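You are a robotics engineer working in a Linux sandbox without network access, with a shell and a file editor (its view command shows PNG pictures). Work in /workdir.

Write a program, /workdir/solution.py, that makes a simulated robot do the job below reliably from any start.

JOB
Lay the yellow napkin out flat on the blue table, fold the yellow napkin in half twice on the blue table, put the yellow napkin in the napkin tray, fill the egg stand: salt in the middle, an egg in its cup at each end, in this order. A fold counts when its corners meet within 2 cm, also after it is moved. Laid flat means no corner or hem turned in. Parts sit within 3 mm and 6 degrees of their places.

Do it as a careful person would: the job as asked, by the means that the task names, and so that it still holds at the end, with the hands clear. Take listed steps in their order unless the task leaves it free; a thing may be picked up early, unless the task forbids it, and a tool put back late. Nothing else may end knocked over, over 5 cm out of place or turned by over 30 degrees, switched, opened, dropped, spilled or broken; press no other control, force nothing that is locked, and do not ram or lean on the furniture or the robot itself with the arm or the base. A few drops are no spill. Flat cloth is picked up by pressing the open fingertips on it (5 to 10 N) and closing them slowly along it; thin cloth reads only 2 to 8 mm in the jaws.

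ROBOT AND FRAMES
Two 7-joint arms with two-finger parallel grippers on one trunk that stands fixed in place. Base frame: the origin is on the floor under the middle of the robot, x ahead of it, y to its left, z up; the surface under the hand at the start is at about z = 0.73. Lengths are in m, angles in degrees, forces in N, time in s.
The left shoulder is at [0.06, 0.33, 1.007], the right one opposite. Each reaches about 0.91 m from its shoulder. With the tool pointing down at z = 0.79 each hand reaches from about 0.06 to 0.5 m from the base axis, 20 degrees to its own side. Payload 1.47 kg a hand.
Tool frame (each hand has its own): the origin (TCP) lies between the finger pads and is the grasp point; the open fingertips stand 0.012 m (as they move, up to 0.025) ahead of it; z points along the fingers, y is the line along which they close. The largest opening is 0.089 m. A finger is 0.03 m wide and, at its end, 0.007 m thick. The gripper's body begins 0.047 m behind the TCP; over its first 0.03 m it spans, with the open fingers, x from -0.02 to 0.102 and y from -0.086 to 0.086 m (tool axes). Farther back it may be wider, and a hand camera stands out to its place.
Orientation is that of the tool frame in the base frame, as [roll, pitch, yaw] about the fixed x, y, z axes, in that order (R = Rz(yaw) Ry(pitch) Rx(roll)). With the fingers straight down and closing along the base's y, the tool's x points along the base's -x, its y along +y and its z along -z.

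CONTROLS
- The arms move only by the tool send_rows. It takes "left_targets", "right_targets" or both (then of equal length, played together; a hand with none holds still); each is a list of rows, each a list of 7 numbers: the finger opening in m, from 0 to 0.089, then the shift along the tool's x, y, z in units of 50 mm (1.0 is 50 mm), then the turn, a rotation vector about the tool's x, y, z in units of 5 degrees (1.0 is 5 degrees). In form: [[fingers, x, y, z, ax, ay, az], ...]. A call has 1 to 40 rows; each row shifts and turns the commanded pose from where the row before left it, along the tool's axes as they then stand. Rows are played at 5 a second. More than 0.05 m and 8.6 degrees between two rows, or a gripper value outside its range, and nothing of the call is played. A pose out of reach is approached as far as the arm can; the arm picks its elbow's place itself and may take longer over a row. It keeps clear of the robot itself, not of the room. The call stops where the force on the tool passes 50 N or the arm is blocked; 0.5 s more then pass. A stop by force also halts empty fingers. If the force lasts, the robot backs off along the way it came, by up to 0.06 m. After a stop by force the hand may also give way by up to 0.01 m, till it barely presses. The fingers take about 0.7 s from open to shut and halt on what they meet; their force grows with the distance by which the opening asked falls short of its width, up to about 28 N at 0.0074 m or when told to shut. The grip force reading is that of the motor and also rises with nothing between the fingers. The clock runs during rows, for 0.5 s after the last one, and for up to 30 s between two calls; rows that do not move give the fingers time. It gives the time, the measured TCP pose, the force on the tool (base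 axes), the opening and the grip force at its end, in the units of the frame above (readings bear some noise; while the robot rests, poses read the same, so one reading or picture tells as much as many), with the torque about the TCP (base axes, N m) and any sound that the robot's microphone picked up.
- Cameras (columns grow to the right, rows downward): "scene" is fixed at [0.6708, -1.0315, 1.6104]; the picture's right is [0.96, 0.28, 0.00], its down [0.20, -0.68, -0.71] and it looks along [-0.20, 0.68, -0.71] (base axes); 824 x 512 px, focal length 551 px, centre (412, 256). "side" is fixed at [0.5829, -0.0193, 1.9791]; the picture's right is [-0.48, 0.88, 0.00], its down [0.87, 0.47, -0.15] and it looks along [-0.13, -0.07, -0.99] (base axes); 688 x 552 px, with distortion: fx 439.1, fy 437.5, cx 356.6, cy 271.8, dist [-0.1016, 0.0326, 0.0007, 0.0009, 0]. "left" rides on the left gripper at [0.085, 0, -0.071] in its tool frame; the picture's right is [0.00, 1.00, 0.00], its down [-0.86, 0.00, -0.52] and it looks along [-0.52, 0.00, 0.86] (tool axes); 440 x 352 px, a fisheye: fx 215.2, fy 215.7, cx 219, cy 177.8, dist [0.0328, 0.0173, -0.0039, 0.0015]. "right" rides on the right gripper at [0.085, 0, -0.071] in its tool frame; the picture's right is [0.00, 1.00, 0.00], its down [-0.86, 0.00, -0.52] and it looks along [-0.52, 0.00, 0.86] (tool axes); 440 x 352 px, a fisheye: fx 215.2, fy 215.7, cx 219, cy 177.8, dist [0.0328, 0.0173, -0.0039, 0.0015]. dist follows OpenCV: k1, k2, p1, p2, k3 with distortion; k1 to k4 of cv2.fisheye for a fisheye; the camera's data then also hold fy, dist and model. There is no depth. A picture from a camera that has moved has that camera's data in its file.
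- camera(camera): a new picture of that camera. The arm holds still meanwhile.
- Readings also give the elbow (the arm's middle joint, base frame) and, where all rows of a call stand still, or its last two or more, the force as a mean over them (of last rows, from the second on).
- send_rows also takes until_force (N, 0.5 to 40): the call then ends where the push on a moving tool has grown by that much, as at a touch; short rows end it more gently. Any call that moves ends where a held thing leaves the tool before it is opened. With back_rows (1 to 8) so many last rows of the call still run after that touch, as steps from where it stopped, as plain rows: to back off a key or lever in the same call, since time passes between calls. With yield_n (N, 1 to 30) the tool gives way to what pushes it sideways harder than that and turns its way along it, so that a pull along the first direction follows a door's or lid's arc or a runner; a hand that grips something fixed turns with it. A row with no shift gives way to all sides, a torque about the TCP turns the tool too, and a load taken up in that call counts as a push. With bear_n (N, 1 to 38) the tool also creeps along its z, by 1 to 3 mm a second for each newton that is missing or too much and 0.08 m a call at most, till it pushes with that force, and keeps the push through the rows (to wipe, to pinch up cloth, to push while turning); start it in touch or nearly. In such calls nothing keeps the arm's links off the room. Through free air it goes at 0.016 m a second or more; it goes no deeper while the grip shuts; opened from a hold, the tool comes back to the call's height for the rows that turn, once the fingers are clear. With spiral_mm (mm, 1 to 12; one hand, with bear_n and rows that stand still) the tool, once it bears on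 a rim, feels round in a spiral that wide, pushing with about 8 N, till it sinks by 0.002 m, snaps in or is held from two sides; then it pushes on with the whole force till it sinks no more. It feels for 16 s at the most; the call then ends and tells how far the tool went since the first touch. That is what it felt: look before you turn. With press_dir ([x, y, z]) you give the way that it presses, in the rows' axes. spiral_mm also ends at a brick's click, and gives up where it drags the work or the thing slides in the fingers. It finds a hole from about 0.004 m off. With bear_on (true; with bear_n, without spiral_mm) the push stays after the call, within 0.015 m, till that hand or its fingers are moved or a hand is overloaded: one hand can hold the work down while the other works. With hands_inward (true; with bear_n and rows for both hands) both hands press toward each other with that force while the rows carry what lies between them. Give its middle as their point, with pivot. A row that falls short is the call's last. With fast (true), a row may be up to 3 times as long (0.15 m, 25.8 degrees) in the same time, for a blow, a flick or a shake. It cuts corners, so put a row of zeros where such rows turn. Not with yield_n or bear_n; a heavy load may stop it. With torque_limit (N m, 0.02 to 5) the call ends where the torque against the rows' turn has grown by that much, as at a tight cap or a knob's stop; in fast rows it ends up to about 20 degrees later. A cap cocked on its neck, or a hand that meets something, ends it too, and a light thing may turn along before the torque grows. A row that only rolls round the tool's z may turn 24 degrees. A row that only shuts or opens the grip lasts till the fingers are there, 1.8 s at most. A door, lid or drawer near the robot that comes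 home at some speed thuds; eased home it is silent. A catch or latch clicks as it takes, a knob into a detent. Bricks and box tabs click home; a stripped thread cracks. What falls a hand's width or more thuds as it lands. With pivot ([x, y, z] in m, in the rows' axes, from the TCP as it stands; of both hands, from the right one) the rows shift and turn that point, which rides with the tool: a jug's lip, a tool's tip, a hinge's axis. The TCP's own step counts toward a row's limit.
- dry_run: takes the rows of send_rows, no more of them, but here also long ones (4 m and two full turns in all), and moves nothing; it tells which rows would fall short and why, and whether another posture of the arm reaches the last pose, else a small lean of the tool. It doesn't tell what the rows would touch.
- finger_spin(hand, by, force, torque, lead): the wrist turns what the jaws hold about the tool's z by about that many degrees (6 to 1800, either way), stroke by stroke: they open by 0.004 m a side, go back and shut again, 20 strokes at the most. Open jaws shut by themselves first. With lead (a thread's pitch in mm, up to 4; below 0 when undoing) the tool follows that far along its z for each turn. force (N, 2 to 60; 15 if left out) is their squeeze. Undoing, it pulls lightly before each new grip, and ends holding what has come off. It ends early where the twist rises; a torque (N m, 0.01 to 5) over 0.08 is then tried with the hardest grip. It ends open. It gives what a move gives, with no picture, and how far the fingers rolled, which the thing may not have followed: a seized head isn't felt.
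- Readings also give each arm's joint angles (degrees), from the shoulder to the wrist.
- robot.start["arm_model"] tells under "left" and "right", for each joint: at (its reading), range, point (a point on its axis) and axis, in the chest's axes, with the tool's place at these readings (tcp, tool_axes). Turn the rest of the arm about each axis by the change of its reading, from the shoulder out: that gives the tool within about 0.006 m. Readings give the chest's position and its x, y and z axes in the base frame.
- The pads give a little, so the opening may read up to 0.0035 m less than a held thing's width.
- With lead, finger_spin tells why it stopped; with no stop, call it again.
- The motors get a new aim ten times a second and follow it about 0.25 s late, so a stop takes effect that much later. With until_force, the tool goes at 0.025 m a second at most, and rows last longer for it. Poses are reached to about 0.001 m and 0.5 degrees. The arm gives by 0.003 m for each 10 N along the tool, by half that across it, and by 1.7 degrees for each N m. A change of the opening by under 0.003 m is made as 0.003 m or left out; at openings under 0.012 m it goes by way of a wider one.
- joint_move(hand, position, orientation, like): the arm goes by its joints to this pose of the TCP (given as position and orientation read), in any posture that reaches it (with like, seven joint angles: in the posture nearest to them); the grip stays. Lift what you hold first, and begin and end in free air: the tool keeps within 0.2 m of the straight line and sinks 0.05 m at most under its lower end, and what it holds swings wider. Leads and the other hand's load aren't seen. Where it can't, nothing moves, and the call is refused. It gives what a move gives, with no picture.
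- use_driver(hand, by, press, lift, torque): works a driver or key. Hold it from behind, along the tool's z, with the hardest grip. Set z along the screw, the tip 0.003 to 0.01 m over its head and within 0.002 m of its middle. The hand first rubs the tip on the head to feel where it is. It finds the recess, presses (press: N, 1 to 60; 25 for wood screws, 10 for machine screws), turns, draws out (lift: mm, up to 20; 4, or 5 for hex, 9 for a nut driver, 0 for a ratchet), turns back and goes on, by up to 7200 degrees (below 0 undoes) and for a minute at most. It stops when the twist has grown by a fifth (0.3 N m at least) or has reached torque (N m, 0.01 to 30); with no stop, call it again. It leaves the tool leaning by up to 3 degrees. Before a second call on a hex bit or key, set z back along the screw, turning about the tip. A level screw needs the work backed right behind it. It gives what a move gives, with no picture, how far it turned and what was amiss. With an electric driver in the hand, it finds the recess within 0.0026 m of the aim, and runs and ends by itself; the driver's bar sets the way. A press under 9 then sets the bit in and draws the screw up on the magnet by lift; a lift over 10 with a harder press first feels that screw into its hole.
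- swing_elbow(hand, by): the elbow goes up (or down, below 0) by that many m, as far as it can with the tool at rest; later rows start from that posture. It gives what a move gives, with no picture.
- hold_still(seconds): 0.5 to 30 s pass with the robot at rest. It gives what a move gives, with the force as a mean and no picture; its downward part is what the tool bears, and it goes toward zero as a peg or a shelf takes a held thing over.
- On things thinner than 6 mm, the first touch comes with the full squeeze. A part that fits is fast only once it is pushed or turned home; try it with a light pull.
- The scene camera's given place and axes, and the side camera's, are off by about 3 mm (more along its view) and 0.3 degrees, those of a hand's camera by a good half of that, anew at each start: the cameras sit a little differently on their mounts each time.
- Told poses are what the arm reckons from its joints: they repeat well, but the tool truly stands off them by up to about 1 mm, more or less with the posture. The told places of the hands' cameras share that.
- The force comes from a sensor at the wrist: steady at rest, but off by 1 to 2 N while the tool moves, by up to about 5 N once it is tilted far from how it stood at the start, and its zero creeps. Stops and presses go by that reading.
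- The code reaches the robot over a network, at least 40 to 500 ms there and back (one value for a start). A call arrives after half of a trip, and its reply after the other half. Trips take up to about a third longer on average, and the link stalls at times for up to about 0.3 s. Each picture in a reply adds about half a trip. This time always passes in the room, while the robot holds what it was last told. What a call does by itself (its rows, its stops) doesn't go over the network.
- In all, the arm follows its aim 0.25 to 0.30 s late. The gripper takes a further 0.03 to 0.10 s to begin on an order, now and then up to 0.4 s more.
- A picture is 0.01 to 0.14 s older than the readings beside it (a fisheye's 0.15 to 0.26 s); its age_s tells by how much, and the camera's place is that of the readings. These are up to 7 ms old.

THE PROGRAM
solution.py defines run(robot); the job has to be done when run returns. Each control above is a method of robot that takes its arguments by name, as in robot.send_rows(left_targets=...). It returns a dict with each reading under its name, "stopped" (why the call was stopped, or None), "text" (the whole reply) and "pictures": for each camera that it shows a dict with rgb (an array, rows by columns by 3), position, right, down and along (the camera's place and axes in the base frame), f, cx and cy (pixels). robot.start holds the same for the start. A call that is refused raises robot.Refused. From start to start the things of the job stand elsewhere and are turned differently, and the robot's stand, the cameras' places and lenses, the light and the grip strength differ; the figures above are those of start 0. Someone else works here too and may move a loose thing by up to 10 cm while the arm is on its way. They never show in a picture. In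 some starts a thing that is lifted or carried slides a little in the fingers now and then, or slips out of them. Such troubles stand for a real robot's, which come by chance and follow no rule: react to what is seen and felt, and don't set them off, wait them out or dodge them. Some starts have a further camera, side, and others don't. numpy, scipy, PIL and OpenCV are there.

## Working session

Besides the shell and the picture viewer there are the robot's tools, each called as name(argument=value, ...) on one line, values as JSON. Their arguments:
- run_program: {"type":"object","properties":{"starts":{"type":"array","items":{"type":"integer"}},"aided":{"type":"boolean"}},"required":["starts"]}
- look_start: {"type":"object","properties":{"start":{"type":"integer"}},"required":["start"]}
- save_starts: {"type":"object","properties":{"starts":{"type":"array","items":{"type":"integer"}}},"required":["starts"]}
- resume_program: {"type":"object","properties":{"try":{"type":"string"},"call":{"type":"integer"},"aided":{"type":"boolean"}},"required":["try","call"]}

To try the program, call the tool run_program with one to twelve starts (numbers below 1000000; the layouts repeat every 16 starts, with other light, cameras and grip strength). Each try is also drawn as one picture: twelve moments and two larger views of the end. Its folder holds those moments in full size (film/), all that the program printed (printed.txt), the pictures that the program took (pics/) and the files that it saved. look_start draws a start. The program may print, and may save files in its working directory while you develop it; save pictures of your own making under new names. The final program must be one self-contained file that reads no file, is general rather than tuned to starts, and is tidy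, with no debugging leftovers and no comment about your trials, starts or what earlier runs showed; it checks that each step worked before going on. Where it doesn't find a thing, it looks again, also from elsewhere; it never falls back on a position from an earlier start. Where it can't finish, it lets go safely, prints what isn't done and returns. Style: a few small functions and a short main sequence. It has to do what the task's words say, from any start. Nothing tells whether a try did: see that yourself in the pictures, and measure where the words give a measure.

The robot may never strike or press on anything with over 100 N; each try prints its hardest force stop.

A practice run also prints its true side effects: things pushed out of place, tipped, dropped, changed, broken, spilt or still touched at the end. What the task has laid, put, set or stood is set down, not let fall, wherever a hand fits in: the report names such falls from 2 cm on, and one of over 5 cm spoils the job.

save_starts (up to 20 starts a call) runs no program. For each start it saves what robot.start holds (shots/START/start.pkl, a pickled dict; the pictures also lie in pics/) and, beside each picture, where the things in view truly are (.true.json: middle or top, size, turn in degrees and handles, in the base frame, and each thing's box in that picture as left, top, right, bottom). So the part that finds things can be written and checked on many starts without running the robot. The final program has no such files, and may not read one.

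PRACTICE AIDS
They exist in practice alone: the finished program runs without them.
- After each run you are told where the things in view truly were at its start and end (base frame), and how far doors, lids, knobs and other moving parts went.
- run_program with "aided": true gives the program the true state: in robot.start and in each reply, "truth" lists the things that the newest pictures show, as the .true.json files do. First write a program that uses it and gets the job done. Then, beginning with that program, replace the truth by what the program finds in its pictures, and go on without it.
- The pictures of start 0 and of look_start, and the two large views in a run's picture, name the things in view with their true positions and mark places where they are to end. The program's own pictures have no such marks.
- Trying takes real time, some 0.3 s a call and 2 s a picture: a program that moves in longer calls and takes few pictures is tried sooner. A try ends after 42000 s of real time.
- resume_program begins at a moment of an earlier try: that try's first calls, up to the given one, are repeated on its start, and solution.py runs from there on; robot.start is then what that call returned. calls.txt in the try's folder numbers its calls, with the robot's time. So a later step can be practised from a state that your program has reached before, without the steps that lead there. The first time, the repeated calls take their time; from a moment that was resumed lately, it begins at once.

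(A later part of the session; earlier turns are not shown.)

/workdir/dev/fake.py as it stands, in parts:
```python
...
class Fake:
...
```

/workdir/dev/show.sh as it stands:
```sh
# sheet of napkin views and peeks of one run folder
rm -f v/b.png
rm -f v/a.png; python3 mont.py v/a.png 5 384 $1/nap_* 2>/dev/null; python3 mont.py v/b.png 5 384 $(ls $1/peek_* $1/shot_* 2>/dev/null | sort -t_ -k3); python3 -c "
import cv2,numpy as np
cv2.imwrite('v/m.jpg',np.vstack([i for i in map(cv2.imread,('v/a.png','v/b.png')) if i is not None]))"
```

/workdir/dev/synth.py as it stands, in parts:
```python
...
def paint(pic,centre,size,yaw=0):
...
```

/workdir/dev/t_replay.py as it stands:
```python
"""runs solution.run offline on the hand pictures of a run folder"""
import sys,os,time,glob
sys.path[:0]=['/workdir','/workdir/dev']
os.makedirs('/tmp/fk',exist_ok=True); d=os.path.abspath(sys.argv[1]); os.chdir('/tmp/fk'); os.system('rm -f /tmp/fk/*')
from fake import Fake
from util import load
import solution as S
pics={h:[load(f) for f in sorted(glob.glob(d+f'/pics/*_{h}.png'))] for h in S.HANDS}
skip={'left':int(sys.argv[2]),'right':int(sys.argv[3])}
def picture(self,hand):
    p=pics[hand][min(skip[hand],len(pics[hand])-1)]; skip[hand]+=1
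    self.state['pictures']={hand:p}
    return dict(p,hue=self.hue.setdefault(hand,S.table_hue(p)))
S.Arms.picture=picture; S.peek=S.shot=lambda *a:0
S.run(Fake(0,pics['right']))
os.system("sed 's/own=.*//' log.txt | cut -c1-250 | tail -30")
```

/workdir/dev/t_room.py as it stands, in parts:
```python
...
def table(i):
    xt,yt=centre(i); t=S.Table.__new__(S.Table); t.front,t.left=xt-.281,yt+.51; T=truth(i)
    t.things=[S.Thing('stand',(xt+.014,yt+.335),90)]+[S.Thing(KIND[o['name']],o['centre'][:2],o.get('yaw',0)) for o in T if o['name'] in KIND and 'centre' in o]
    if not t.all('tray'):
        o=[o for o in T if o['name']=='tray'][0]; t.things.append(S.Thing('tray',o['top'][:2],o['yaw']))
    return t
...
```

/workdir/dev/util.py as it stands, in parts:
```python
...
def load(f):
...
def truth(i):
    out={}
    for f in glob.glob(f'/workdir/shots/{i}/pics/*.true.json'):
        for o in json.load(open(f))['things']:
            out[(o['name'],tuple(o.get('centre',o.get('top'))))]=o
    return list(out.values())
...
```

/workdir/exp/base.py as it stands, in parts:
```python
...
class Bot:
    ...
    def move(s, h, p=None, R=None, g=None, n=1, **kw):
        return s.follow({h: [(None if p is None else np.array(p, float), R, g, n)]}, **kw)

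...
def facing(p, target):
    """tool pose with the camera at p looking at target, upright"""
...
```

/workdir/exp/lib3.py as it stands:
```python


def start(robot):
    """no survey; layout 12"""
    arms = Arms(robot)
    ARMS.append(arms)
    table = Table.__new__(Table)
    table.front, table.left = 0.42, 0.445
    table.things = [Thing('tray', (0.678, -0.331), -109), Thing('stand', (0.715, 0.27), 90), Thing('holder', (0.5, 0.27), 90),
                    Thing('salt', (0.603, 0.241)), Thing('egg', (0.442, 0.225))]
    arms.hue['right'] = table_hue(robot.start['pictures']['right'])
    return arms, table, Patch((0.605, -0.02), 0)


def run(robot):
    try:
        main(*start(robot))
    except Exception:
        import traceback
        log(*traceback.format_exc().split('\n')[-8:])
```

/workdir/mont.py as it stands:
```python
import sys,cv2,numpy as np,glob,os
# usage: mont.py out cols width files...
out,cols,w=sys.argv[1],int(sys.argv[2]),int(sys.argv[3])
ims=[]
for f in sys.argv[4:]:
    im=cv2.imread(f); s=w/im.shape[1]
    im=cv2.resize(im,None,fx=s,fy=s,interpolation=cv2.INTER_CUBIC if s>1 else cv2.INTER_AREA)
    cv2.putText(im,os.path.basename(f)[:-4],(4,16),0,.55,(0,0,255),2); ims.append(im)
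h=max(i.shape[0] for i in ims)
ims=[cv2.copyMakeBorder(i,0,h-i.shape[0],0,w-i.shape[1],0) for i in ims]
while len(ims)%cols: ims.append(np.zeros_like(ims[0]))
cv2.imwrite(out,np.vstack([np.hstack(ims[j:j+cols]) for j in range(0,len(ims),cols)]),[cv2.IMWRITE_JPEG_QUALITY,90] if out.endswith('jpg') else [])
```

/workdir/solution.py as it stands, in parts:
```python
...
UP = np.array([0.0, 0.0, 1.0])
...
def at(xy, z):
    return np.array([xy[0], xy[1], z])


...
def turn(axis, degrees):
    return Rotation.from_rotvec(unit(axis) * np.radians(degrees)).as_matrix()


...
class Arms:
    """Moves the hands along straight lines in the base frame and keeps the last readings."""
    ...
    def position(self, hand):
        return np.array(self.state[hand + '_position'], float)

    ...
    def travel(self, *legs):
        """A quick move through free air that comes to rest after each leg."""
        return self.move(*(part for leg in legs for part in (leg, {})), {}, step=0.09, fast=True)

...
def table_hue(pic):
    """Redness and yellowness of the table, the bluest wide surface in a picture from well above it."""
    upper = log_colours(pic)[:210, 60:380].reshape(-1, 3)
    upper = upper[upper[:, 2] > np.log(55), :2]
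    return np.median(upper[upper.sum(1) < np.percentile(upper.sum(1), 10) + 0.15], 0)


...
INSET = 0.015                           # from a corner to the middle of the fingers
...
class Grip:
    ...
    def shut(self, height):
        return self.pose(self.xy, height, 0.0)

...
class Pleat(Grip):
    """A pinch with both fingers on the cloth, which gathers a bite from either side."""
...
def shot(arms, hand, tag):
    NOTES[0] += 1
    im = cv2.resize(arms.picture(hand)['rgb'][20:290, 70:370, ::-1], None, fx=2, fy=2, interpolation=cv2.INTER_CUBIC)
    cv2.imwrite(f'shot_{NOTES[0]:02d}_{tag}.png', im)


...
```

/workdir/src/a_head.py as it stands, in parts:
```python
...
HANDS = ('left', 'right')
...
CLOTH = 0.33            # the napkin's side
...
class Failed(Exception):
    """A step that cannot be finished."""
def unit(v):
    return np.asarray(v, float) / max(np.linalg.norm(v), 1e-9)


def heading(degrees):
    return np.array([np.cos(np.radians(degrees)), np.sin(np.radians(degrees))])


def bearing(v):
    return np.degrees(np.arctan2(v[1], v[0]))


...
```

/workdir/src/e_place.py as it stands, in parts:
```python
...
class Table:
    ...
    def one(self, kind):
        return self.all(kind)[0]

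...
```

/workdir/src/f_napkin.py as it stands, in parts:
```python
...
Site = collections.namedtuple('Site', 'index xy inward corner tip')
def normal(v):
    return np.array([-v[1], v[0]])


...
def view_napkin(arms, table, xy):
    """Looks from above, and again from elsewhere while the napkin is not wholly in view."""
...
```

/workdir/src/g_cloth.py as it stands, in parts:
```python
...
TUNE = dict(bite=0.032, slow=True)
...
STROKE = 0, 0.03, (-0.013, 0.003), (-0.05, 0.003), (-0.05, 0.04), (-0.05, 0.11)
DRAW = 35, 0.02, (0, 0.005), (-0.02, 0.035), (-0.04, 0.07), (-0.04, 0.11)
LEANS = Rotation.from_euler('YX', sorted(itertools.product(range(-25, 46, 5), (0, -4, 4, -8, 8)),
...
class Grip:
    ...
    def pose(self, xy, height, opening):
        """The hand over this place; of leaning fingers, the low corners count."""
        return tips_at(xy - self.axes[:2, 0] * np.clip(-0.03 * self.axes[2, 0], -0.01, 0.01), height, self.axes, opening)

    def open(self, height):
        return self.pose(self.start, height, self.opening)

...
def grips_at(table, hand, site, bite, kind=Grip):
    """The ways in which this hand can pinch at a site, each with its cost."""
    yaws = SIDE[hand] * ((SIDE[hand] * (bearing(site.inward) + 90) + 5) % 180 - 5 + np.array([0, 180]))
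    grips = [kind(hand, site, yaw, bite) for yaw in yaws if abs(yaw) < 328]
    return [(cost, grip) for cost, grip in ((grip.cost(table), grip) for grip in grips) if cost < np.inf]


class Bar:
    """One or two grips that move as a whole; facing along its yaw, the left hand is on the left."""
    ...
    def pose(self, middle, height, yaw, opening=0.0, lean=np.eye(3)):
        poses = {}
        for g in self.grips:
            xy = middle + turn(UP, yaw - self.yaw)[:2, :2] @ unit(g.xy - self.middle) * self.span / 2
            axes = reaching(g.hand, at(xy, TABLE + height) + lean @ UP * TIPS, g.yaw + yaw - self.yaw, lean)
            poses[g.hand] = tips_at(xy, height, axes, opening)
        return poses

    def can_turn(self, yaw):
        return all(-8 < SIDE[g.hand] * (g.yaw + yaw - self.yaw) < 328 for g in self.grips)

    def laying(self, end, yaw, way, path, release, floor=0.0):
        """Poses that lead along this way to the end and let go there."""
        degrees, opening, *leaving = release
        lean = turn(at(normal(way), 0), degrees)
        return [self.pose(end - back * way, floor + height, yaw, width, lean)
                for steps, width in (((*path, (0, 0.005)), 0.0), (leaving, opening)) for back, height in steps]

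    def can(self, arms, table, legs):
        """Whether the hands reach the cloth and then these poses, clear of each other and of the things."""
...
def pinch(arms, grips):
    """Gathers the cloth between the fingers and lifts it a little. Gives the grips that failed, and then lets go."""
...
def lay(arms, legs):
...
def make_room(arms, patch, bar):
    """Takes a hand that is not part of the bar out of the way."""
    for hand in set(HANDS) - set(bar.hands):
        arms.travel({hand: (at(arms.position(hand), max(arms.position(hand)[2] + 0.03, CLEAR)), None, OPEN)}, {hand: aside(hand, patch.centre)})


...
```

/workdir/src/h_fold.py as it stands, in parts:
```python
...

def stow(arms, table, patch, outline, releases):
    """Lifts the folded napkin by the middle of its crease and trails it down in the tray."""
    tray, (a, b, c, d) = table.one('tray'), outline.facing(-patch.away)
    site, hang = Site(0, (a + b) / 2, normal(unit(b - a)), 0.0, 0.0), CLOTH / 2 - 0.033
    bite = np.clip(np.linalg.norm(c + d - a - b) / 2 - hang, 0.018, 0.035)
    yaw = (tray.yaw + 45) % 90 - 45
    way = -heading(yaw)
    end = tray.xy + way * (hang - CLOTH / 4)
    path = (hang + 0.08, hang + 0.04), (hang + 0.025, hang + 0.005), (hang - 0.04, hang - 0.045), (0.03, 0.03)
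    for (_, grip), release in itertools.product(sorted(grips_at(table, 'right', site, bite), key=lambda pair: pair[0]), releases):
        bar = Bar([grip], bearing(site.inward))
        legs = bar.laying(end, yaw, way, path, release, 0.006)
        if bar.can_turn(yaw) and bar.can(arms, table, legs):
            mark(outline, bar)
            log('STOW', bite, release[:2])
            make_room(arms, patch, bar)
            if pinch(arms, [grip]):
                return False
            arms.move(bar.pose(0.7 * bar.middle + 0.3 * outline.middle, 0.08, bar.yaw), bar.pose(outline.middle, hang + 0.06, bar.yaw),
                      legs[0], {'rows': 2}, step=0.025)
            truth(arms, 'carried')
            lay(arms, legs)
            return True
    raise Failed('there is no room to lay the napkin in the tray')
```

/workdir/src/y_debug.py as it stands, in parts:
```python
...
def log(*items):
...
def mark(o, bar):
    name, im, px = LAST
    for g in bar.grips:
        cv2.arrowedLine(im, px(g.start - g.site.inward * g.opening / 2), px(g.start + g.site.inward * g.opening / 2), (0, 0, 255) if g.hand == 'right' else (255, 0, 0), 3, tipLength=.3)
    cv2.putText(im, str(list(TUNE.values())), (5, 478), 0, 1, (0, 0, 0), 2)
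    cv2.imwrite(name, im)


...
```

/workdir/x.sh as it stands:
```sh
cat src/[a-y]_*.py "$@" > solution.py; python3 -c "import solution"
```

```bash
cd /workdir
python3 - <<'E'
s=open('src/h_fold.py').read()
s=s[:s.index("def stow(")]
s+='''def side_grips(table, hands, a, b, bite, shares=(0.5, 0.42, 0.58)):
    """The ways to pinch the side from a to b about its middle, the easiest first."""
    sites = [(abs(share - 0.5), Site(0, a + share * (b - a), normal(unit(b - a)), 0.0, 0.0)) for share in shares]
    return [(cost + 5 * off, grip) for off, site in sites for hand in hands for cost, grip in grips_at(table, hand, site, bite)]


def fold_over(arms, table, patch, outline, ways, release):
    """Takes one of the short sides, which face these ways, by its middle and lays it on the other."""
    choices = []
    for way in ways:
        a, b, c, d = outline.facing(way)
        choices += [(cost, grip, (a, b, c, d)) for cost, grip in side_grips(table, HANDS, a, b, TUNE['bite'])]
    for _, grip, (a, b, c, d) in sorted(choices, key=lambda choice: choice[0]):
        bar, way = Bar([grip], bearing(grip.site.inward)), normal(unit(d - c)) * -1
        end = d + (c - d) * np.linalg.norm(grip.site.xy - a) / np.linalg.norm(b - a) - grip.bite * way
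        length = np.linalg.norm(end - grip.xy)
        path = (0.75 * length, 0.07), (0.5 * length, 0.115), (0.25 * length, 0.08), (0.015, 0.03)
        legs = bar.laying(end, bearing(way), unit(end - grip.xy), path, release, 0.002)
        if bar.can(arms, table, legs):
            mark(outline, bar)
            log('FOLD', grip.hand, end, release[:2])
            make_room(arms, patch, bar)
            if pinch(arms, [grip]):
                return False
            lay(arms, legs)
            return True
    raise Failed('there is no room to fold the napkin')


def stow(arms, table, patch, outline, open_side, releases):
    """Lifts the folded napkin by the middle of its open side and trails it down in the tray."""
    tray, (a, b, c, d), bite = table.one('tray'), outline.facing(open_side), 0.036
    yaw, hang = (tray.yaw + 45) % 90 - 45, CLOTH / 2 - bite
    way = -heading(yaw)
    end = tray.xy + way * (hang - CLOTH / 4)
    path = (hang + 0.06, hang + 0.045), (hang + 0.02, hang + 0.005), (hang - 0.04, hang - 0.045), (0.03, 0.03)
    for (_, grip), release in itertools.product(sorted(side_grips(table, ['right'], a, b, bite), key=lambda pair: pair[0]), releases):
        bar = Bar([grip], bearing(grip.site.inward))
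        legs = bar.laying(end, yaw, way, path, release, 0.008)
        if bar.can_turn(yaw) and bar.can(arms, table, legs):
            mark(outline, bar)
            log('STOW', bite, release[:2])
            make_room(arms, patch, bar)
            if pinch(arms, [grip]):
                return False
            arms.move(bar.pose(0.7 * bar.middle + 0.3 * outline.middle, 0.08, bar.yaw), bar.pose(outline.middle, hang + 0.06, bar.yaw), step=0.025)
            truth(arms, 'up')
            arms.move(legs[0], {'rows': 2}, step=0.025)
            truth(arms, 'carried')
            lay(arms, legs)
            return True
    raise Failed('there is no room to lay the napkin in the tray')
'''
s=s.replace("normal(unit(d - c)) * -1","normal(unit(c - d))")
open('src/h_fold.py','w').write(s)
s=open('src/g_cloth.py').read()
s=s.replace("DRAW = 35,","PLAIN = 0, 0.02, (-0.005, 0.005), (-0.015, 0.01), (-0.02, 0.04), (-0.02, 0.11)\nDRAW = 35,")
open('src/g_cloth.py','w').write(s)
E
cat > exp/e27.py <<'E'


def main(arms, table, patch):
    TUNE['slow'] = False
    outline = view_napkin(arms, table, patch.centre)
    fold_over(arms, table, patch, outline, [-patch.away], PLAIN)
    outline = view_napkin(arms, table, patch.centre)
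    stow(arms, table, patch, outline, -patch.left, [DRAW])
    outline = view_napkin(arms, table, table.one('tray').xy)
E
sh x.sh exp/lib3.py exp/e27.py; ls /tmp/rp/pics runs/*/pics 2>/dev/null | head -30; cat dev/synth.py; ls shots/0 shots/0/pics
```

```text
/tmp/rp/pics:
000_right.json
000_right.png
001_right.json
001_right.png
002_right.json
002_right.png
003_right.json
003_right.png
"""paints a flat or folded napkin into a picture"""
import numpy as np,cv2
from util import project
def paint(pic,centre,size,yaw=0):
    pic=dict(pic); pic.pop('tints',None); im=cv2.resize(pic['rgb'],None,fx=4,fy=4)
    c,s=np.cos(np.radians(yaw)),np.sin(np.radians(yaw))
    def fill(x0,x1,y0,y1,col):
        P=np.array([[x0,y0],[x1,y0],[x1,y1],[x0,y1]]); P=np.concatenate([np.linspace(a,b,30) for a,b in zip(P,np.roll(P,-1,0))])
        P=P@np.array([[c,s],[-s,c]])+centre
        cv2.fillPoly(im,[np.round(project(pic,np.c_[P,np.full(len(P),.73)])*4).astype(np.int32)],col)
    a,b=size[0]/2,size[1]/2
    fill(-.2,.2,-.2,.2,(125,160,195)); fill(-a,a,-b,b,(190,150,30))
    for o in(.042,.162,.282):
        if o+.025<2*a: fill(-a+o,-a+o+.025,-b,b,(205,200,175))
    pic['rgb']=cv2.resize(im,None,fx=.25,fy=.25,interpolation=cv2.INTER_AREA); return pic
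shots/0:
pics
start.pkl

shots/0/pics:
000_left.json
000_left.png
000_left.true.json
000_right.json
000_right.png
000_right.true.json
000_scene.json
000_scene.png
000_scene.true.json
000_side.json
000_side.png
000_side.true.json
```

```bash
cd /workdir; cp -r /tmp/rp dev/rp; python3 dev/t_replay.py dev/rp 0 1 | grep -v joints | head -12
```

```text
   4.0 view 1 0.504 [0.159, 0.34, 0.167, 0.332] [1.0, 5.0, 4.0, 3.0] 
   4.0 FOLD left [0.7375, -0.0073] (0, 0.02)
  13.8 pinch {'bite': 0.032, 'slow': False} [('l', [0.466, -0.006], 88, [0.0, 0.0])] [0.002] [0.002]
  17.6 TRUTH laid apart 174 
  23.8 view 2 0.269 [0.188, 0.177, 0.167, 0.162] [15.0, 19.0, 5.0, 1.0] 
  23.8 STOW 0.036 (35, 0.02)
  32.2 pinch {'bite': 0.032, 'slow': False} [('r', [0.59, -0.062], -174, [0.0, 0.0])] [0.002] [0.002]
  34.8 TRUTH up apart 174 
  39.6 TRUTH carried apart 174 
  43.2 TRUTH laid apart 174 
  48.8 view 3 0.133 [0.095, 0.17, 0.077, 0.175] [1.0, 19.0, 4.0, 5.0] 
  51.0 view 4 0.269 [0.188, 0.177, 0.167, 0.162] [15.0, 19.0, 5.0, 0.0] 
```

resume_program(try="017_start12", call=90, aided=true)

```text
start 12: the program ran to its end; ended at 206 s after 42 calls; force stops 0; side effects: none; picture: runs/027_start12/film.png
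truly, at the start (base frame, m): yellow napkin middle [0.696, -0.058, 0.748], its own corners [[0.765, -0.05, 0.731], [0.751, -0.138, 0.738], [0.677, -0.128, 0.738], [0.694, 0.047, 0.731]], 20% lying open; blue table top [0.701, -0.065, 0.73], turned -90.0 degrees; tray top [0.678, -0.331, 0.736], turned -109.0 degrees; egg cup middle [0.597, 0.397, 0.753], turned 177.0 degrees; boiled egg middle [0.516, 0.381, 0.758], turned -133.0 degrees; egg cup middle [0.755, 0.12, 0.753], turned 128.0 degrees; boiled egg middle [0.442, 0.225, 0.758], turned -25.0 degrees; salt shaker middle [0.603, 0.241, 0.76], turned 26.0 degrees; pulp egg holder middle [0.5, 0.27, 0.74], turned -90.0 degrees; napkin tray middle [0.678, -0.331, 0.744], turned -109.0 degrees
truly, at the end (base frame, m): yellow napkin middle [0.704, -0.321, 0.749], its own corners [[0.624, -0.38, 0.737], [0.618, -0.378, 0.737], [0.591, -0.381, 0.767], [0.718, -0.221, 0.759]], 27% lying open; blue table top [0.701, -0.065, 0.73], turned -90.0 degrees; tray top [0.678, -0.331, 0.736], turned -109.0 degrees; egg cup middle [0.597, 0.397, 0.753], turned 177.0 degrees; boiled egg middle [0.516, 0.381, 0.758], turned -133.0 degrees; egg cup middle [0.616, 0.319, 0.753], turned 98.0 degrees; boiled egg middle [0.442, 0.225, 0.758], turned -25.0 degrees; salt shaker middle [0.603, 0.241, 0.76], turned 26.0 degrees; napkin tray middle [0.678, -0.331, 0.744], turned -109.0 degrees; terrace window handle middle [0.925, -0.378, 1.349], turned to 0.0 degrees (shut 0.0, open 90.0)
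truly, parts that move: terrace window handle turns from 0 (shut) to 90 (open) degrees: 0 at the start, 0 to 0 on the way, 0 at the end; radio tuning knob turns from 0 (shut) to 270 (open) degrees: 0 at the start, 0 to 0 on the way, 0 at the end; radio volume knob turns from 0 (shut) to 270 (open) degrees: 0 at the start, 0 to 0 on the way, 0 at the end; coaster drawer slides from 0 (shut) to 328 (open) mm: 0 at the start, 0 to 0 on the way, 0 at the end
```

```bash
cd /workdir; grep -v -e CANNOT -e joints -e UNW runs/027_start12/log.txt | cut -c1-240; sh dev/show.sh runs/027_start12 2>/dev/null
```

```text
 154.8 view 1 0.505 [0.158, 0.341, 0.168, 0.331] [0.0, 4.0, 4.0, 3.0] own=[[0.775, -0.088, 0.741], [0.44, -0.086, 0.74], [0.43, -0.078, 0.731], [0.766, -0.089, 0.732]] top=0.754 open=0.48
 154.8 FOLD right [0.7372, -0.0073] (0, 0.02)
 165.1 pinch {'bite': 0.032, 'slow': False} [('r', [0.465, -0.006], -92, [0.0, 0.0])] [0.0027] [0.0023]
 168.8 TRUTH laid apart 78 own=[[0.773, -0.09, 0.74], [0.757, -0.051, 0.734], [0.703, -0.055, 0.735], [0.764, -0.09, 0.732]] top=0.771 open=0.26
 175.6 view 5 0.249 [0.174, 0.161, 0.165, 0.158] [4.0, 4.0, 1.0, 1.0] own=[[0.772, -0.089, 0.74], [0.759, -0.057, 0.733], [0.766, -0.065, 0.763], [0.764, -0.09, 0.732]] top=0.763 open=0.26
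 175.6 STOW 0.036 (35, 0.02)
 187.0 pinch {'bite': 0.032, 'slow': False} [('r', [0.689, -0.055], 3, [0.0, 0.0])] [0.0048] [0.0027]
 190.2 TRUTH up apart 241 own=[[0.748, -0.035, 0.928], [0.741, -0.03, 0.914], [0.762, 0.001, 0.95], [0.705, -0.11, 0.744]] top=0.953 open=0.13
 194.9 TRUTH carried apart 278 own=[[0.774, -0.421, 0.892], [0.782, -0.419, 0.888], [0.797, -0.451, 0.933], [0.741, -0.253, 0.746]] top=0.938 open=0.16
 198.3 TRUTH laid apart 208 own=[[0.624, -0.38, 0.737], [0.619, -0.378, 0.737], [0.593, -0.387, 0.767], [0.718, -0.221, 0.759]] top=0.788 open=0.26
 205.3 view 9 0.304 [0.226, 0.307, 0.189, 0.212] [64.0, 2.0, 85.0, 14.0] own=[[0.624, -0.38, 0.737], [0.618, -0.378, 0.737], [0.591, -0.381, 0.767], [0.718, -0.221, 0.759]] top=0.787 open=0.27
```

View /workdir/v/m.jpg

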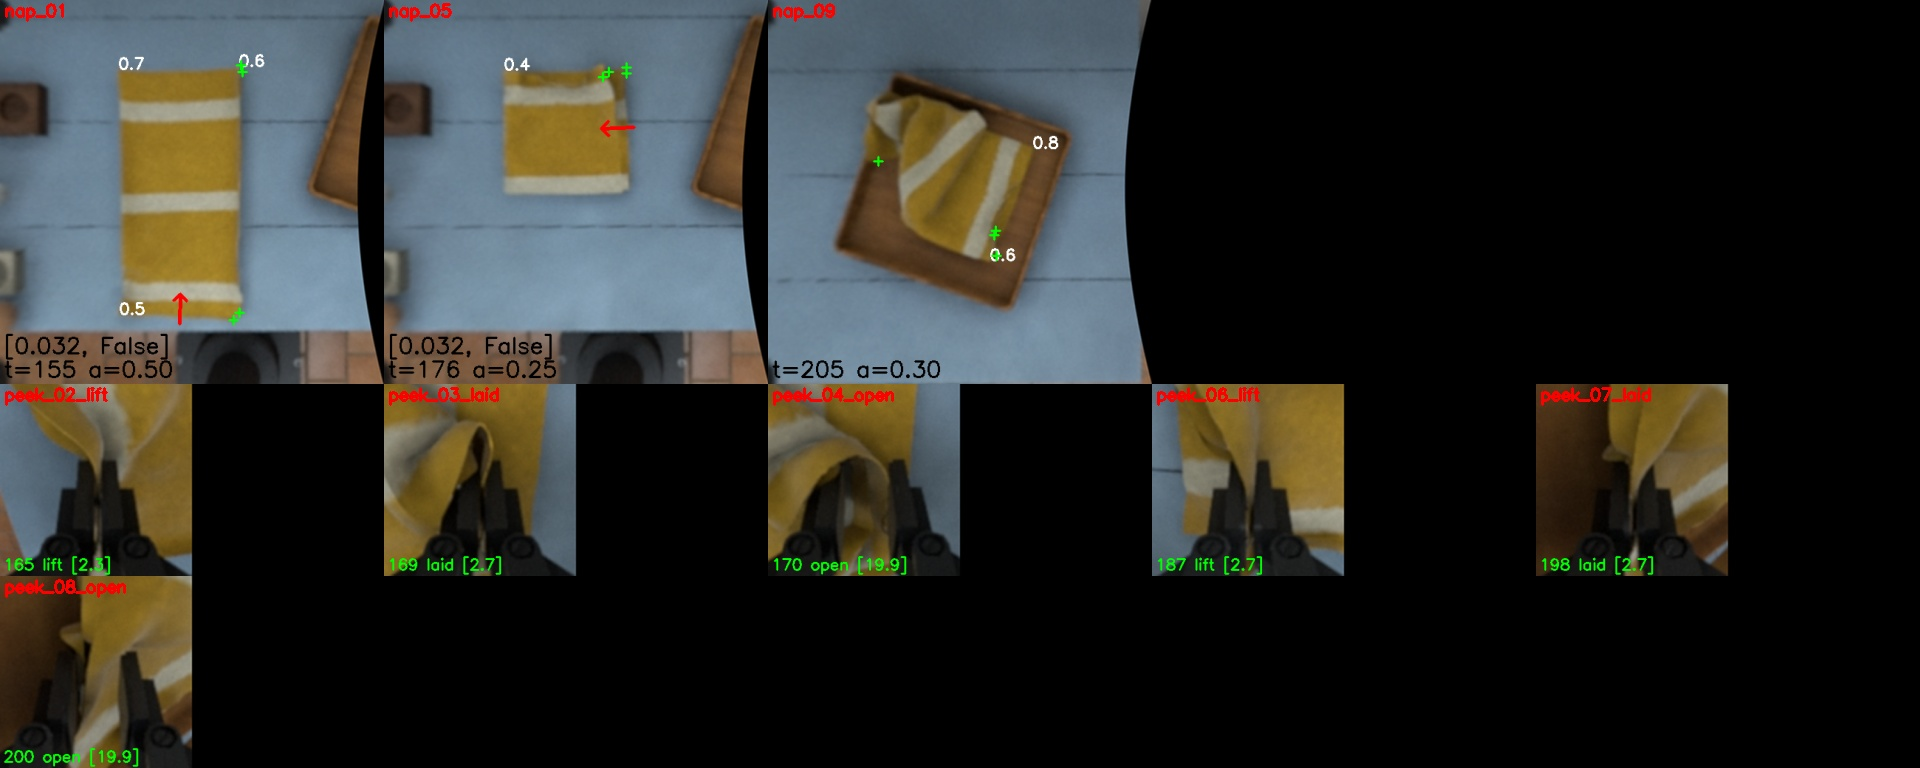

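```bash
cd /workdir
cat > exp/lib4.py <<'E'


def each_of(grips):
    return lambda pose: {g.hand: pose(g) for g in grips}


def press(arms, grips, force):
    arms.move({'rows': 6, **each_of(grips)(lambda g: ())}, bear_n=force)


def smooth(arms, grips, force=6):
    """Presses the shut fingers on the cloth and draws them apart."""
    each = each_of(grips)
    arms.move({**each(lambda g: g.shut(0.02)), 'step': 0.03}, {**each(lambda g: g.shut(0.003)), 'step': 0.009})
    press(arms, grips, force)
    arms.move({'rows': 12, **each(lambda g: (arms.position(g.hand) + at(g.start - g.xy, 0), None, g.opening))}, bear_n=force)
    arms.move({**each(lambda g: g.open(0.04)), 'step': 0.015})
    for g in grips:
        shot(arms, g.hand, 'ironed')
    arms.move(each(lambda g: g.open(0.11)))


def iron(arms, table, grips):
    arms.travel(each_of(grips)(lambda g: g.shut(0.11)))
    arms.move(each_of(grips)(lambda g: g.shut(0.04)), {'rows': 1})
    for g in grips:
        shot(arms, g.hand, 'before')
    smooth(arms, grips)
    truth(arms, 'ironed')


def corner_sites(a, b):
    along = unit(b - a)
    return [Site(0, xy, normal(along), 1.0, 1.0) for xy in (a + INSET * along, b - INSET * along)]


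def easiest(table, hand, site, bite, kind=Grip):
    return min(grips_at(table, hand, site, bite, kind), key=lambda pair: pair[0] - 0.0005 * abs(pair[1].yaw))[1]


LOOSEN = 0, 0.03, (-0.012, 0.004), (-0.009, 0.012), (-0.009, 0.04), (-0.009, 0.11)


def flip(arms, table, patch, outline, grips, end, yaw):
    bar = Bar(grips, None if len(grips) == 2 else bearing(grips[0].site.inward))
    length = np.linalg.norm(end - bar.middle)
    path = (0.75 * length, 0.07), (0.5 * length, 0.115), (0.25 * length, 0.08), (0.015, 0.03)
    legs = bar.laying(end, yaw, unit(end - bar.middle), path, LOOSEN)
    log('FOLD', bar.can(arms, table, legs), end)
    mark(outline, bar)
    make_room(arms, patch, bar)
    if pinch(arms, grips):
        raise Failed('pinch')
    lay(arms, legs)
    truth(arms, 'released')


def slide(arms, table, outline, way, shifts):
    a, b, c, d = outline.facing(way)
    inward = normal(unit(b - a))
    grips = [easiest(table, h, Site(0, a + share * (b - a) + 0.035 * inward, inward, 0, 0), 0.02, Pleat) for h, share in zip(HANDS, (0.2, 0.8))]
    each = each_of(grips)
    arms.travel(each(lambda g: g.open(0.11)))
    arms.move(each(lambda g: g.open(0.02)), {**each(lambda g: g.open(0.003)), 'step': 0.009})
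    press(arms, grips, 4)
    arms.move(*(each(lambda g: (arms.position(g.hand) + at(shift, 0),)) for shift in shifts), step=0.015, bear_n=4)
    arms.move({**each(lambda g: (arms.position(g.hand) + UP * 0.03,)), 'step': 0.015}, each(lambda g: (arms.position(g.hand) + UP * 0.11,)))
    truth(arms, 'slid')


def ferry(arms, table, patch, outline, crease, bite=0.033):
    tray, (a, b, c, d) = table.one('tray'), outline.facing(crease)
    middle, toward = (a + b + c + d) / 4, -normal(unit(b - a))
    grip = easiest(table, 'right', Site(0, middle + 0.02 * toward, unit(b - a), 0, 0), bite, Pleat)
    spin = (tray.yaw - grip.yaw + 45) % 90 - 45
    way = turn(UP, spin)[:2, :2] @ toward
    goal = Pleat('right', Site(0, tray.xy + 0.02 * way, normal(way), 0, 0), grip.yaw + spin, 0.044)
    bar = Bar([grip], 0)
    mark(outline, bar)
    make_room(arms, patch, bar)
    if pinch(arms, [grip]):
        raise Failed('pinch')
    truth(arms, 'gathered')
    arms.move({'right': grip.shut(0.1)}, step=0.02)
    truth(arms, 'up')
    shot(arms, 'right', 'up')
    arms.move({'right': goal.pose(goal.xy - 0.02 * way, 0.1, 0)}, {'right': goal.pose(goal.xy - 0.02 * way, 0.07, 0)}, step=0.025)
    truth(arms, 'carried')
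    goal.shut = lambda height: goal.pose(goal.xy, height + 0.006, 0)
    smooth(arms, [goal])
    truth(arms, 'stowed')
E
cat > exp/e28.py <<'E'


def main(arms, table, patch):
    outline = view_napkin(arms, table, patch.centre)
    a, b, c, d = outline.facing(-patch.away)
    yaw = bearing(d - c) - 90
    flip(arms, table, patch, outline, [easiest(table, h, s, 0.03) for h, s in zip(HANDS, corner_sites(a, b))], (c + d) / 2 - 0.03 * heading(yaw), yaw)
    outline = view_napkin(arms, table, patch.centre)
    slide(arms, table, outline, -patch.away, [(-0.09, 0.0), (-0.14, 0.035)])
    outline = view_napkin(arms, table, patch.centre)
    a, b, c, d = outline.facing(patch.away)
    iron(arms, table, [easiest(table, h, s, 0.07) for h, s in zip(HANDS[::-1], corner_sites(a, b))])
    outline = view_napkin(arms, table, patch.centre)
    a, b, c, d = outline.facing(patch.left)
    site, target = corner_sites(a, b)[0], corner_sites(c, d)[1]
    flip(arms, table, patch, outline, [easiest(table, 'left', site, 0.035)], target.xy + 0.035 * target.inward, bearing(-target.inward))
    view_napkin(arms, table, patch.centre)
    iron(arms, table, [easiest(table, 'right', target, 0.075)])
    outline = view_napkin(arms, table, patch.centre)
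    ferry(arms, table, patch, outline, patch.left)
    outline = view_napkin(arms, table, table.one('tray').xy)
E
sh x.sh exp/lib3.py exp/lib4.py exp/e28.py
cat > dev/t_paint.py <<'E'
"""runs solution.run offline; napkin views are painted rectangles: args 'x,y,dx,dy' ..."""
import sys,os,time,glob
sys.path[:0]=['/workdir','/workdir/dev']
os.makedirs('/tmp/fk',exist_ok=True); os.chdir('/tmp/fk'); os.system('rm -f /tmp/fk/*')
from fake import Fake
from util import load
from synth import paint
import solution as S
base=load('/workdir/dev/rp/pics/001_right.png'); base['hue']=S.table_hue(base)
R=[list(map(float,a.split(','))) for a in sys.argv[1:]]
def picture(self,hand):
    r=R.pop(0) if len(R)>1 else R[0]
    p=paint(paint(base,(.6,-.02),(0.001,0.001)),r[:2],r[2:4],r[4] if len(r)>4 else 0)
    self.state['pictures']={hand:p}
    return p
S.Arms.picture=picture; S.peek=S.shot=S.truth=lambda *a:0
S.run(Fake(0,[]))
os.system("grep -v joints log.txt | sed 's/own=.*//' | cut -c1-250 | tail -40")
E
python3 dev/t_paint.py .59,-.028,.325,.33 .67,-.028,.165,.33 .53,.007,.165,.33 .53,.007,.165,.33 .53,-.075,.165,.165
```

```text
   4.0 view 1 0.985 [0.332, 0.325, 0.329, 0.325] [3.0, 2.0, 2.0, 1.0] 
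   4.0 FOLD True [0.722, -0.0281]
  12.6 pinch {'bite': 0.032, 'slow': True} [('l', [0.457, 0.123], 270, [0.0, 0.0]), ('r', [0.457, -0.178], -270, [0.0, 0.0])] [0.002, 0.002] [0.002, 0.002]
  21.4 view 2 0.499 [0.33, 0.165, 0.33, 0.165] [2.0, 2.0, 2.0, 2.0] 
  33.2 view 3 0.500 [0.328, 0.165, 0.332, 0.165] [1.0, 1.0, 2.0, 3.0] 
  46.6 view 4 0.500 [0.328, 0.165, 0.332, 0.165] [1.0, 1.0, 2.0, 3.0] 
  46.6 FOLD True [0.5974, -0.1233]
  57.8 pinch {'bite': 0.032, 'slow': True} [('l', [0.597, 0.138], 181, [0.0, 0.0])] [0.002] [0.002]
  66.6 view 5 0.249 [0.165, 0.165, 0.165, 0.165] [2.0, 2.0, 2.0, 2.0] 
  66.6   File "/workdir/solution.py", line 1539, in main     iron(arms, table, [easiest(table, 'right', target, 0.075)])                        ~~~~~~~^^^^^^^^^^^^^^^^^^^^^^^^^^^^^^^   File "/workdir/solution.py", line 1468, in easiest     return min
```

```bash
cd /workdir; sed -i 's/\[(-0.09, 0.0), (-0.14, 0.035)\]/[(-0.095, 0.0), (-0.1, 0.04)]/' exp/e28.py; sh x.sh exp/lib3.py exp/lib4.py exp/e28.py; python3 dev/t_paint.py .59,-.028,.325,.33 .67,-.028,.165,.33 .57,.012,.165,.33 .57,.012,.165,.33 .57,-.07,.165,.165
```

```text
   4.0 view 1 0.985 [0.332, 0.325, 0.329, 0.325] [3.0, 2.0, 2.0, 1.0] 
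   4.0 FOLD True [0.722, -0.0281]
  12.6 pinch {'bite': 0.032, 'slow': True} [('l', [0.457, 0.123], 270, [0.0, 0.0]), ('r', [0.457, -0.178], -270, [0.0, 0.0])] [0.002, 0.002] [0.002, 0.002]
  21.4 view 2 0.499 [0.33, 0.165, 0.33, 0.165] [2.0, 2.0, 2.0, 2.0] 
  33.0 view 3 0.499 [0.329, 0.165, 0.331, 0.165] [2.0, 1.0, 2.0, 2.0] 
  46.4 view 4 0.499 [0.329, 0.165, 0.331, 0.165] [2.0, 1.0, 2.0, 2.0] 
  46.4 FOLD True [0.6374, -0.1183]
  57.6 pinch {'bite': 0.032, 'slow': True} [('l', [0.637, 0.142], 180, [0.0, 0.0])] [0.002] [0.002]
  66.2 view 5 0.249 [0.164, 0.165, 0.165, 0.165] [1.0, 2.0, 1.0, 2.0] 
  80.0 view 6 0.249 [0.164, 0.165, 0.165, 0.165] [1.0, 2.0, 1.0, 2.0] 
  90.8 pinch {'bite': 0.032, 'slow': True} [('r', [0.569, -0.05], -270, [0.0, 0.0])] [0.002] [0.002]
 106.4 view 7 0.212 [0.14, 0.165, 0.14, 0.165] [1.0, 2.0, 1.0, 1.0] 
 108.6 view 8 0.249 [0.164, 0.165, 0.165, 0.165] [1.0, 2.0, 2.0, 2.0] 
```

resume_program(try="014_start12", call=61, aided=true)

```text
start 12: the program ran to its end; ended at 107 s after 4 calls; force stops 0; side effects: none; picture: runs/028_start12/film.png
truly, at the start (base frame, m): yellow napkin middle [0.696, -0.058, 0.748], its own corners [[0.765, -0.05, 0.731], [0.751, -0.138, 0.738], [0.677, -0.128, 0.738], [0.694, 0.047, 0.731]], 20% lying open; blue table top [0.701, -0.065, 0.73], turned -90.0 degrees; tray top [0.678, -0.331, 0.736], turned -109.0 degrees; egg cup middle [0.597, 0.397, 0.753], turned 177.0 degrees; boiled egg middle [0.516, 0.381, 0.758], turned -133.0 degrees; egg cup middle [0.755, 0.12, 0.753], turned 128.0 degrees; boiled egg middle [0.442, 0.225, 0.758], turned -25.0 degrees; salt shaker middle [0.603, 0.241, 0.76], turned 26.0 degrees; pulp egg holder middle [0.5, 0.27, 0.74],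 turned -90.0 degrees; napkin tray middle [0.678, -0.331, 0.744], turned -109.0 degrees
truly, at the end (base frame, m): yellow napkin middle [0.59, -0.027, 0.732], its own corners [[0.75, 0.144, 0.742], [0.752, -0.188, 0.738], [0.428, -0.199, 0.736], [0.422, 0.13, 0.731]], 94% lying open; blue table top [0.701, -0.065, 0.73], turned -90.0 degrees; tray top [0.678, -0.331, 0.736], turned -109.0 degrees; egg cup middle [0.597, 0.397, 0.753], turned 177.0 degrees; boiled egg middle [0.516, 0.381, 0.758], turned -133.0 degrees; egg cup middle [0.616, 0.319, 0.753], turned 98.0 degrees; boiled egg middle [0.442, 0.225, 0.758], turned -25.0 degrees; salt shaker middle [0.603, 0.241, 0.76], turned 26.0 degrees; pulp egg holder middle [0.5, 0.27, 0.74], turned -90.0 degrees; napkin tray middle [0.678, -0.331, 0.744], turned -109.0 degrees
truly, parts that move: terrace window handle turns from 0 (shut) to 90 (open) degrees: 0 at the start, 0 to 0 on the way, 0 at the end; radio tuning knob turns from 0 (shut) to 270 (open) degrees: 0 at the start, 0 to 0 on the way, 0 at the end; radio volume knob turns from 0 (shut) to 270 (open) degrees: 0 at the start, 0 to 0 on the way, 0 at the end; coaster drawer slides from 0 (shut) to 328 (open) mm: 0 at the start, 0 to 0 on the way, 0 at the end
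```

```bash
cd /workdir; grep -v -e CANNOT -e joints -e UNW runs/028_start12/log.txt | cut -c1-240; sh dev/show.sh runs/028_start12 2>/dev/null
```

```text
 106.3 view 1 1.000 [0.333, 0.323, 0.324, 0.338] [7.0, 1.0, 4.0, 4.0] own=[[0.75, 0.144, 0.742], [0.752, -0.188, 0.738], [0.428, -0.199, 0.736], [0.422, 0.13, 0.731]] top=0.753 open=0.94
 106.3   File "solution.py", line 1528, in main     flip(arms, table, patch, outline, [easiest(table, h, s, 0.03) for h, s in zip(HANDS, corner_sites(a, b))], (c + d) / 2 - 0.03 * heading(yaw), yaw)                                        ~~
```

View /workdir/v/m.jpg

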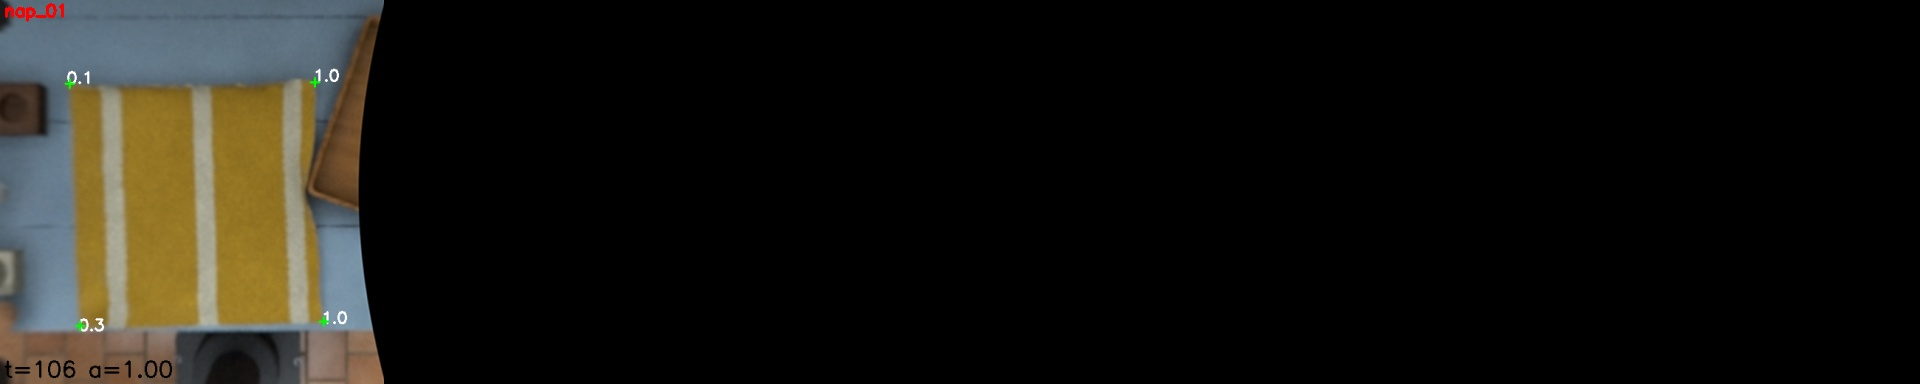

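```bash
cd /workdir; python3 - <<'E'
s=open('exp/e28.py').read()
s=s.replace("""    a, b, c, d = outline.facing(-patch.away)
    yaw""","""    slide(arms, table, outline, patch.away, [(0.012, 0.015)])
    outline = view_napkin(arms, table, patch.centre)
    table.front = 0.41
    a, b, c, d = outline.facing(-patch.away)
    yaw""").replace("[(-0.095, 0.0), (-0.1, 0.04)]","[(-0.105, 0.0), (-0.11, 0.025)]")
open('exp/e28.py','w').write(s)
s=open('exp/lib4.py').read()
s=s.replace("for h, share in zip(HANDS, (0.2, 0.8))]","for h, share in zip(HANDS, (0.2, 0.8) if a[1] > b[1] else (0.8, 0.2))]")
open('exp/lib4.py','w').write(s)
E
sh x.sh exp/lib3.py exp/lib4.py exp/e28.py; python3 dev/t_paint.py .585,-.028,.33,.33 .6,-.013,.325,.33 .68,-.013,.165,.33 .57,.012,.165,.33 .57,.012,.165,.33 .57,-.07,.165,.165 | cut -c1-100 | tail -8
```

```text
  56.4 view 5 0.499 [0.329, 0.165, 0.331, 0.165] [2.0, 1.0, 2.0, 2.0] 
  56.4 FOLD True [0.6374, -0.1183]
  67.6 pinch {'bite': 0.032, 'slow': True} [('l', [0.637, 0.142], 180, [0.0, 0.0])] [0.002] [0.002]
  76.2 view 6 0.249 [0.164, 0.165, 0.165, 0.165] [1.0, 2.0, 1.0, 2.0] 
  90.0 view 7 0.249 [0.164, 0.165, 0.165, 0.165] [1.0, 2.0, 1.0, 2.0] 
 100.8 pinch {'bite': 0.032, 'slow': True} [('r', [0.569, -0.05], -270, [0.0, 0.0])] [0.002] [0.002]
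 116.4 view 8 0.212 [0.14, 0.165, 0.14, 0.165] [1.0, 2.0, 1.0, 1.0] 
 118.4 view 9 0.249 [0.164, 0.165, 0.165, 0.165] [1.0, 2.0, 2.0, 2.0] 
```

resume_program(try="014_start12", call=61, aided=true)

```text
start 12: the program ran to its end; ended at 247 s after 111 calls; force stops 0; side effects: none; picture: runs/029_start12/film.png
truly, at the start (base frame, m): yellow napkin middle [0.696, -0.058, 0.748], its own corners [[0.765, -0.05, 0.731], [0.751, -0.138, 0.738], [0.677, -0.128, 0.738], [0.694, 0.047, 0.731]], 20% lying open; blue table top [0.701, -0.065, 0.73], turned -90.0 degrees; tray top [0.678, -0.331, 0.736], turned -109.0 degrees; egg cup middle [0.597, 0.397, 0.753], turned 177.0 degrees; boiled egg middle [0.516, 0.381, 0.758], turned -133.0 degrees; egg cup middle [0.755, 0.12, 0.753], turned 128.0 degrees; boiled egg middle [0.442, 0.225, 0.758], turned -25.0 degrees; salt shaker middle [0.603, 0.241, 0.76], turned 26.0 degrees; pulp egg holder middle [0.5, 0.27, 0.74], turned -90.0 degrees; napkin tray middle [0.678, -0.331, 0.744], turned -109.0 degrees
truly, at the end (base frame, m): yellow napkin middle [0.674, -0.302, 0.746], its own corners [[0.703, -0.434, 0.741], [0.658, -0.187, 0.73], [0.693, -0.421, 0.737], [0.682, -0.422, 0.748]], 26% lying open; blue table top [0.701, -0.065, 0.73], turned -90.0 degrees; tray top [0.678, -0.331, 0.736], turned -109.0 degrees; egg cup middle [0.597, 0.397, 0.753], turned 177.0 degrees; boiled egg middle [0.516, 0.381, 0.758], turned -133.0 degrees; egg cup middle [0.616, 0.319, 0.753], turned 98.0 degrees; boiled egg middle [0.442, 0.225, 0.758], turned -25.0 degrees; salt shaker middle [0.603, 0.241, 0.76], turned 26.0 degrees; napkin tray middle [0.678, -0.331, 0.744], turned -109.0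 degrees; terrace window handle middle [0.925, -0.378, 1.349], turned to 0.0 degrees (shut 0.0, open 90.0)
truly, parts that move: terrace window handle turns from 0 (shut) to 90 (open) degrees: 0 at the start, 0 to 0 on the way, 0 at the end
```

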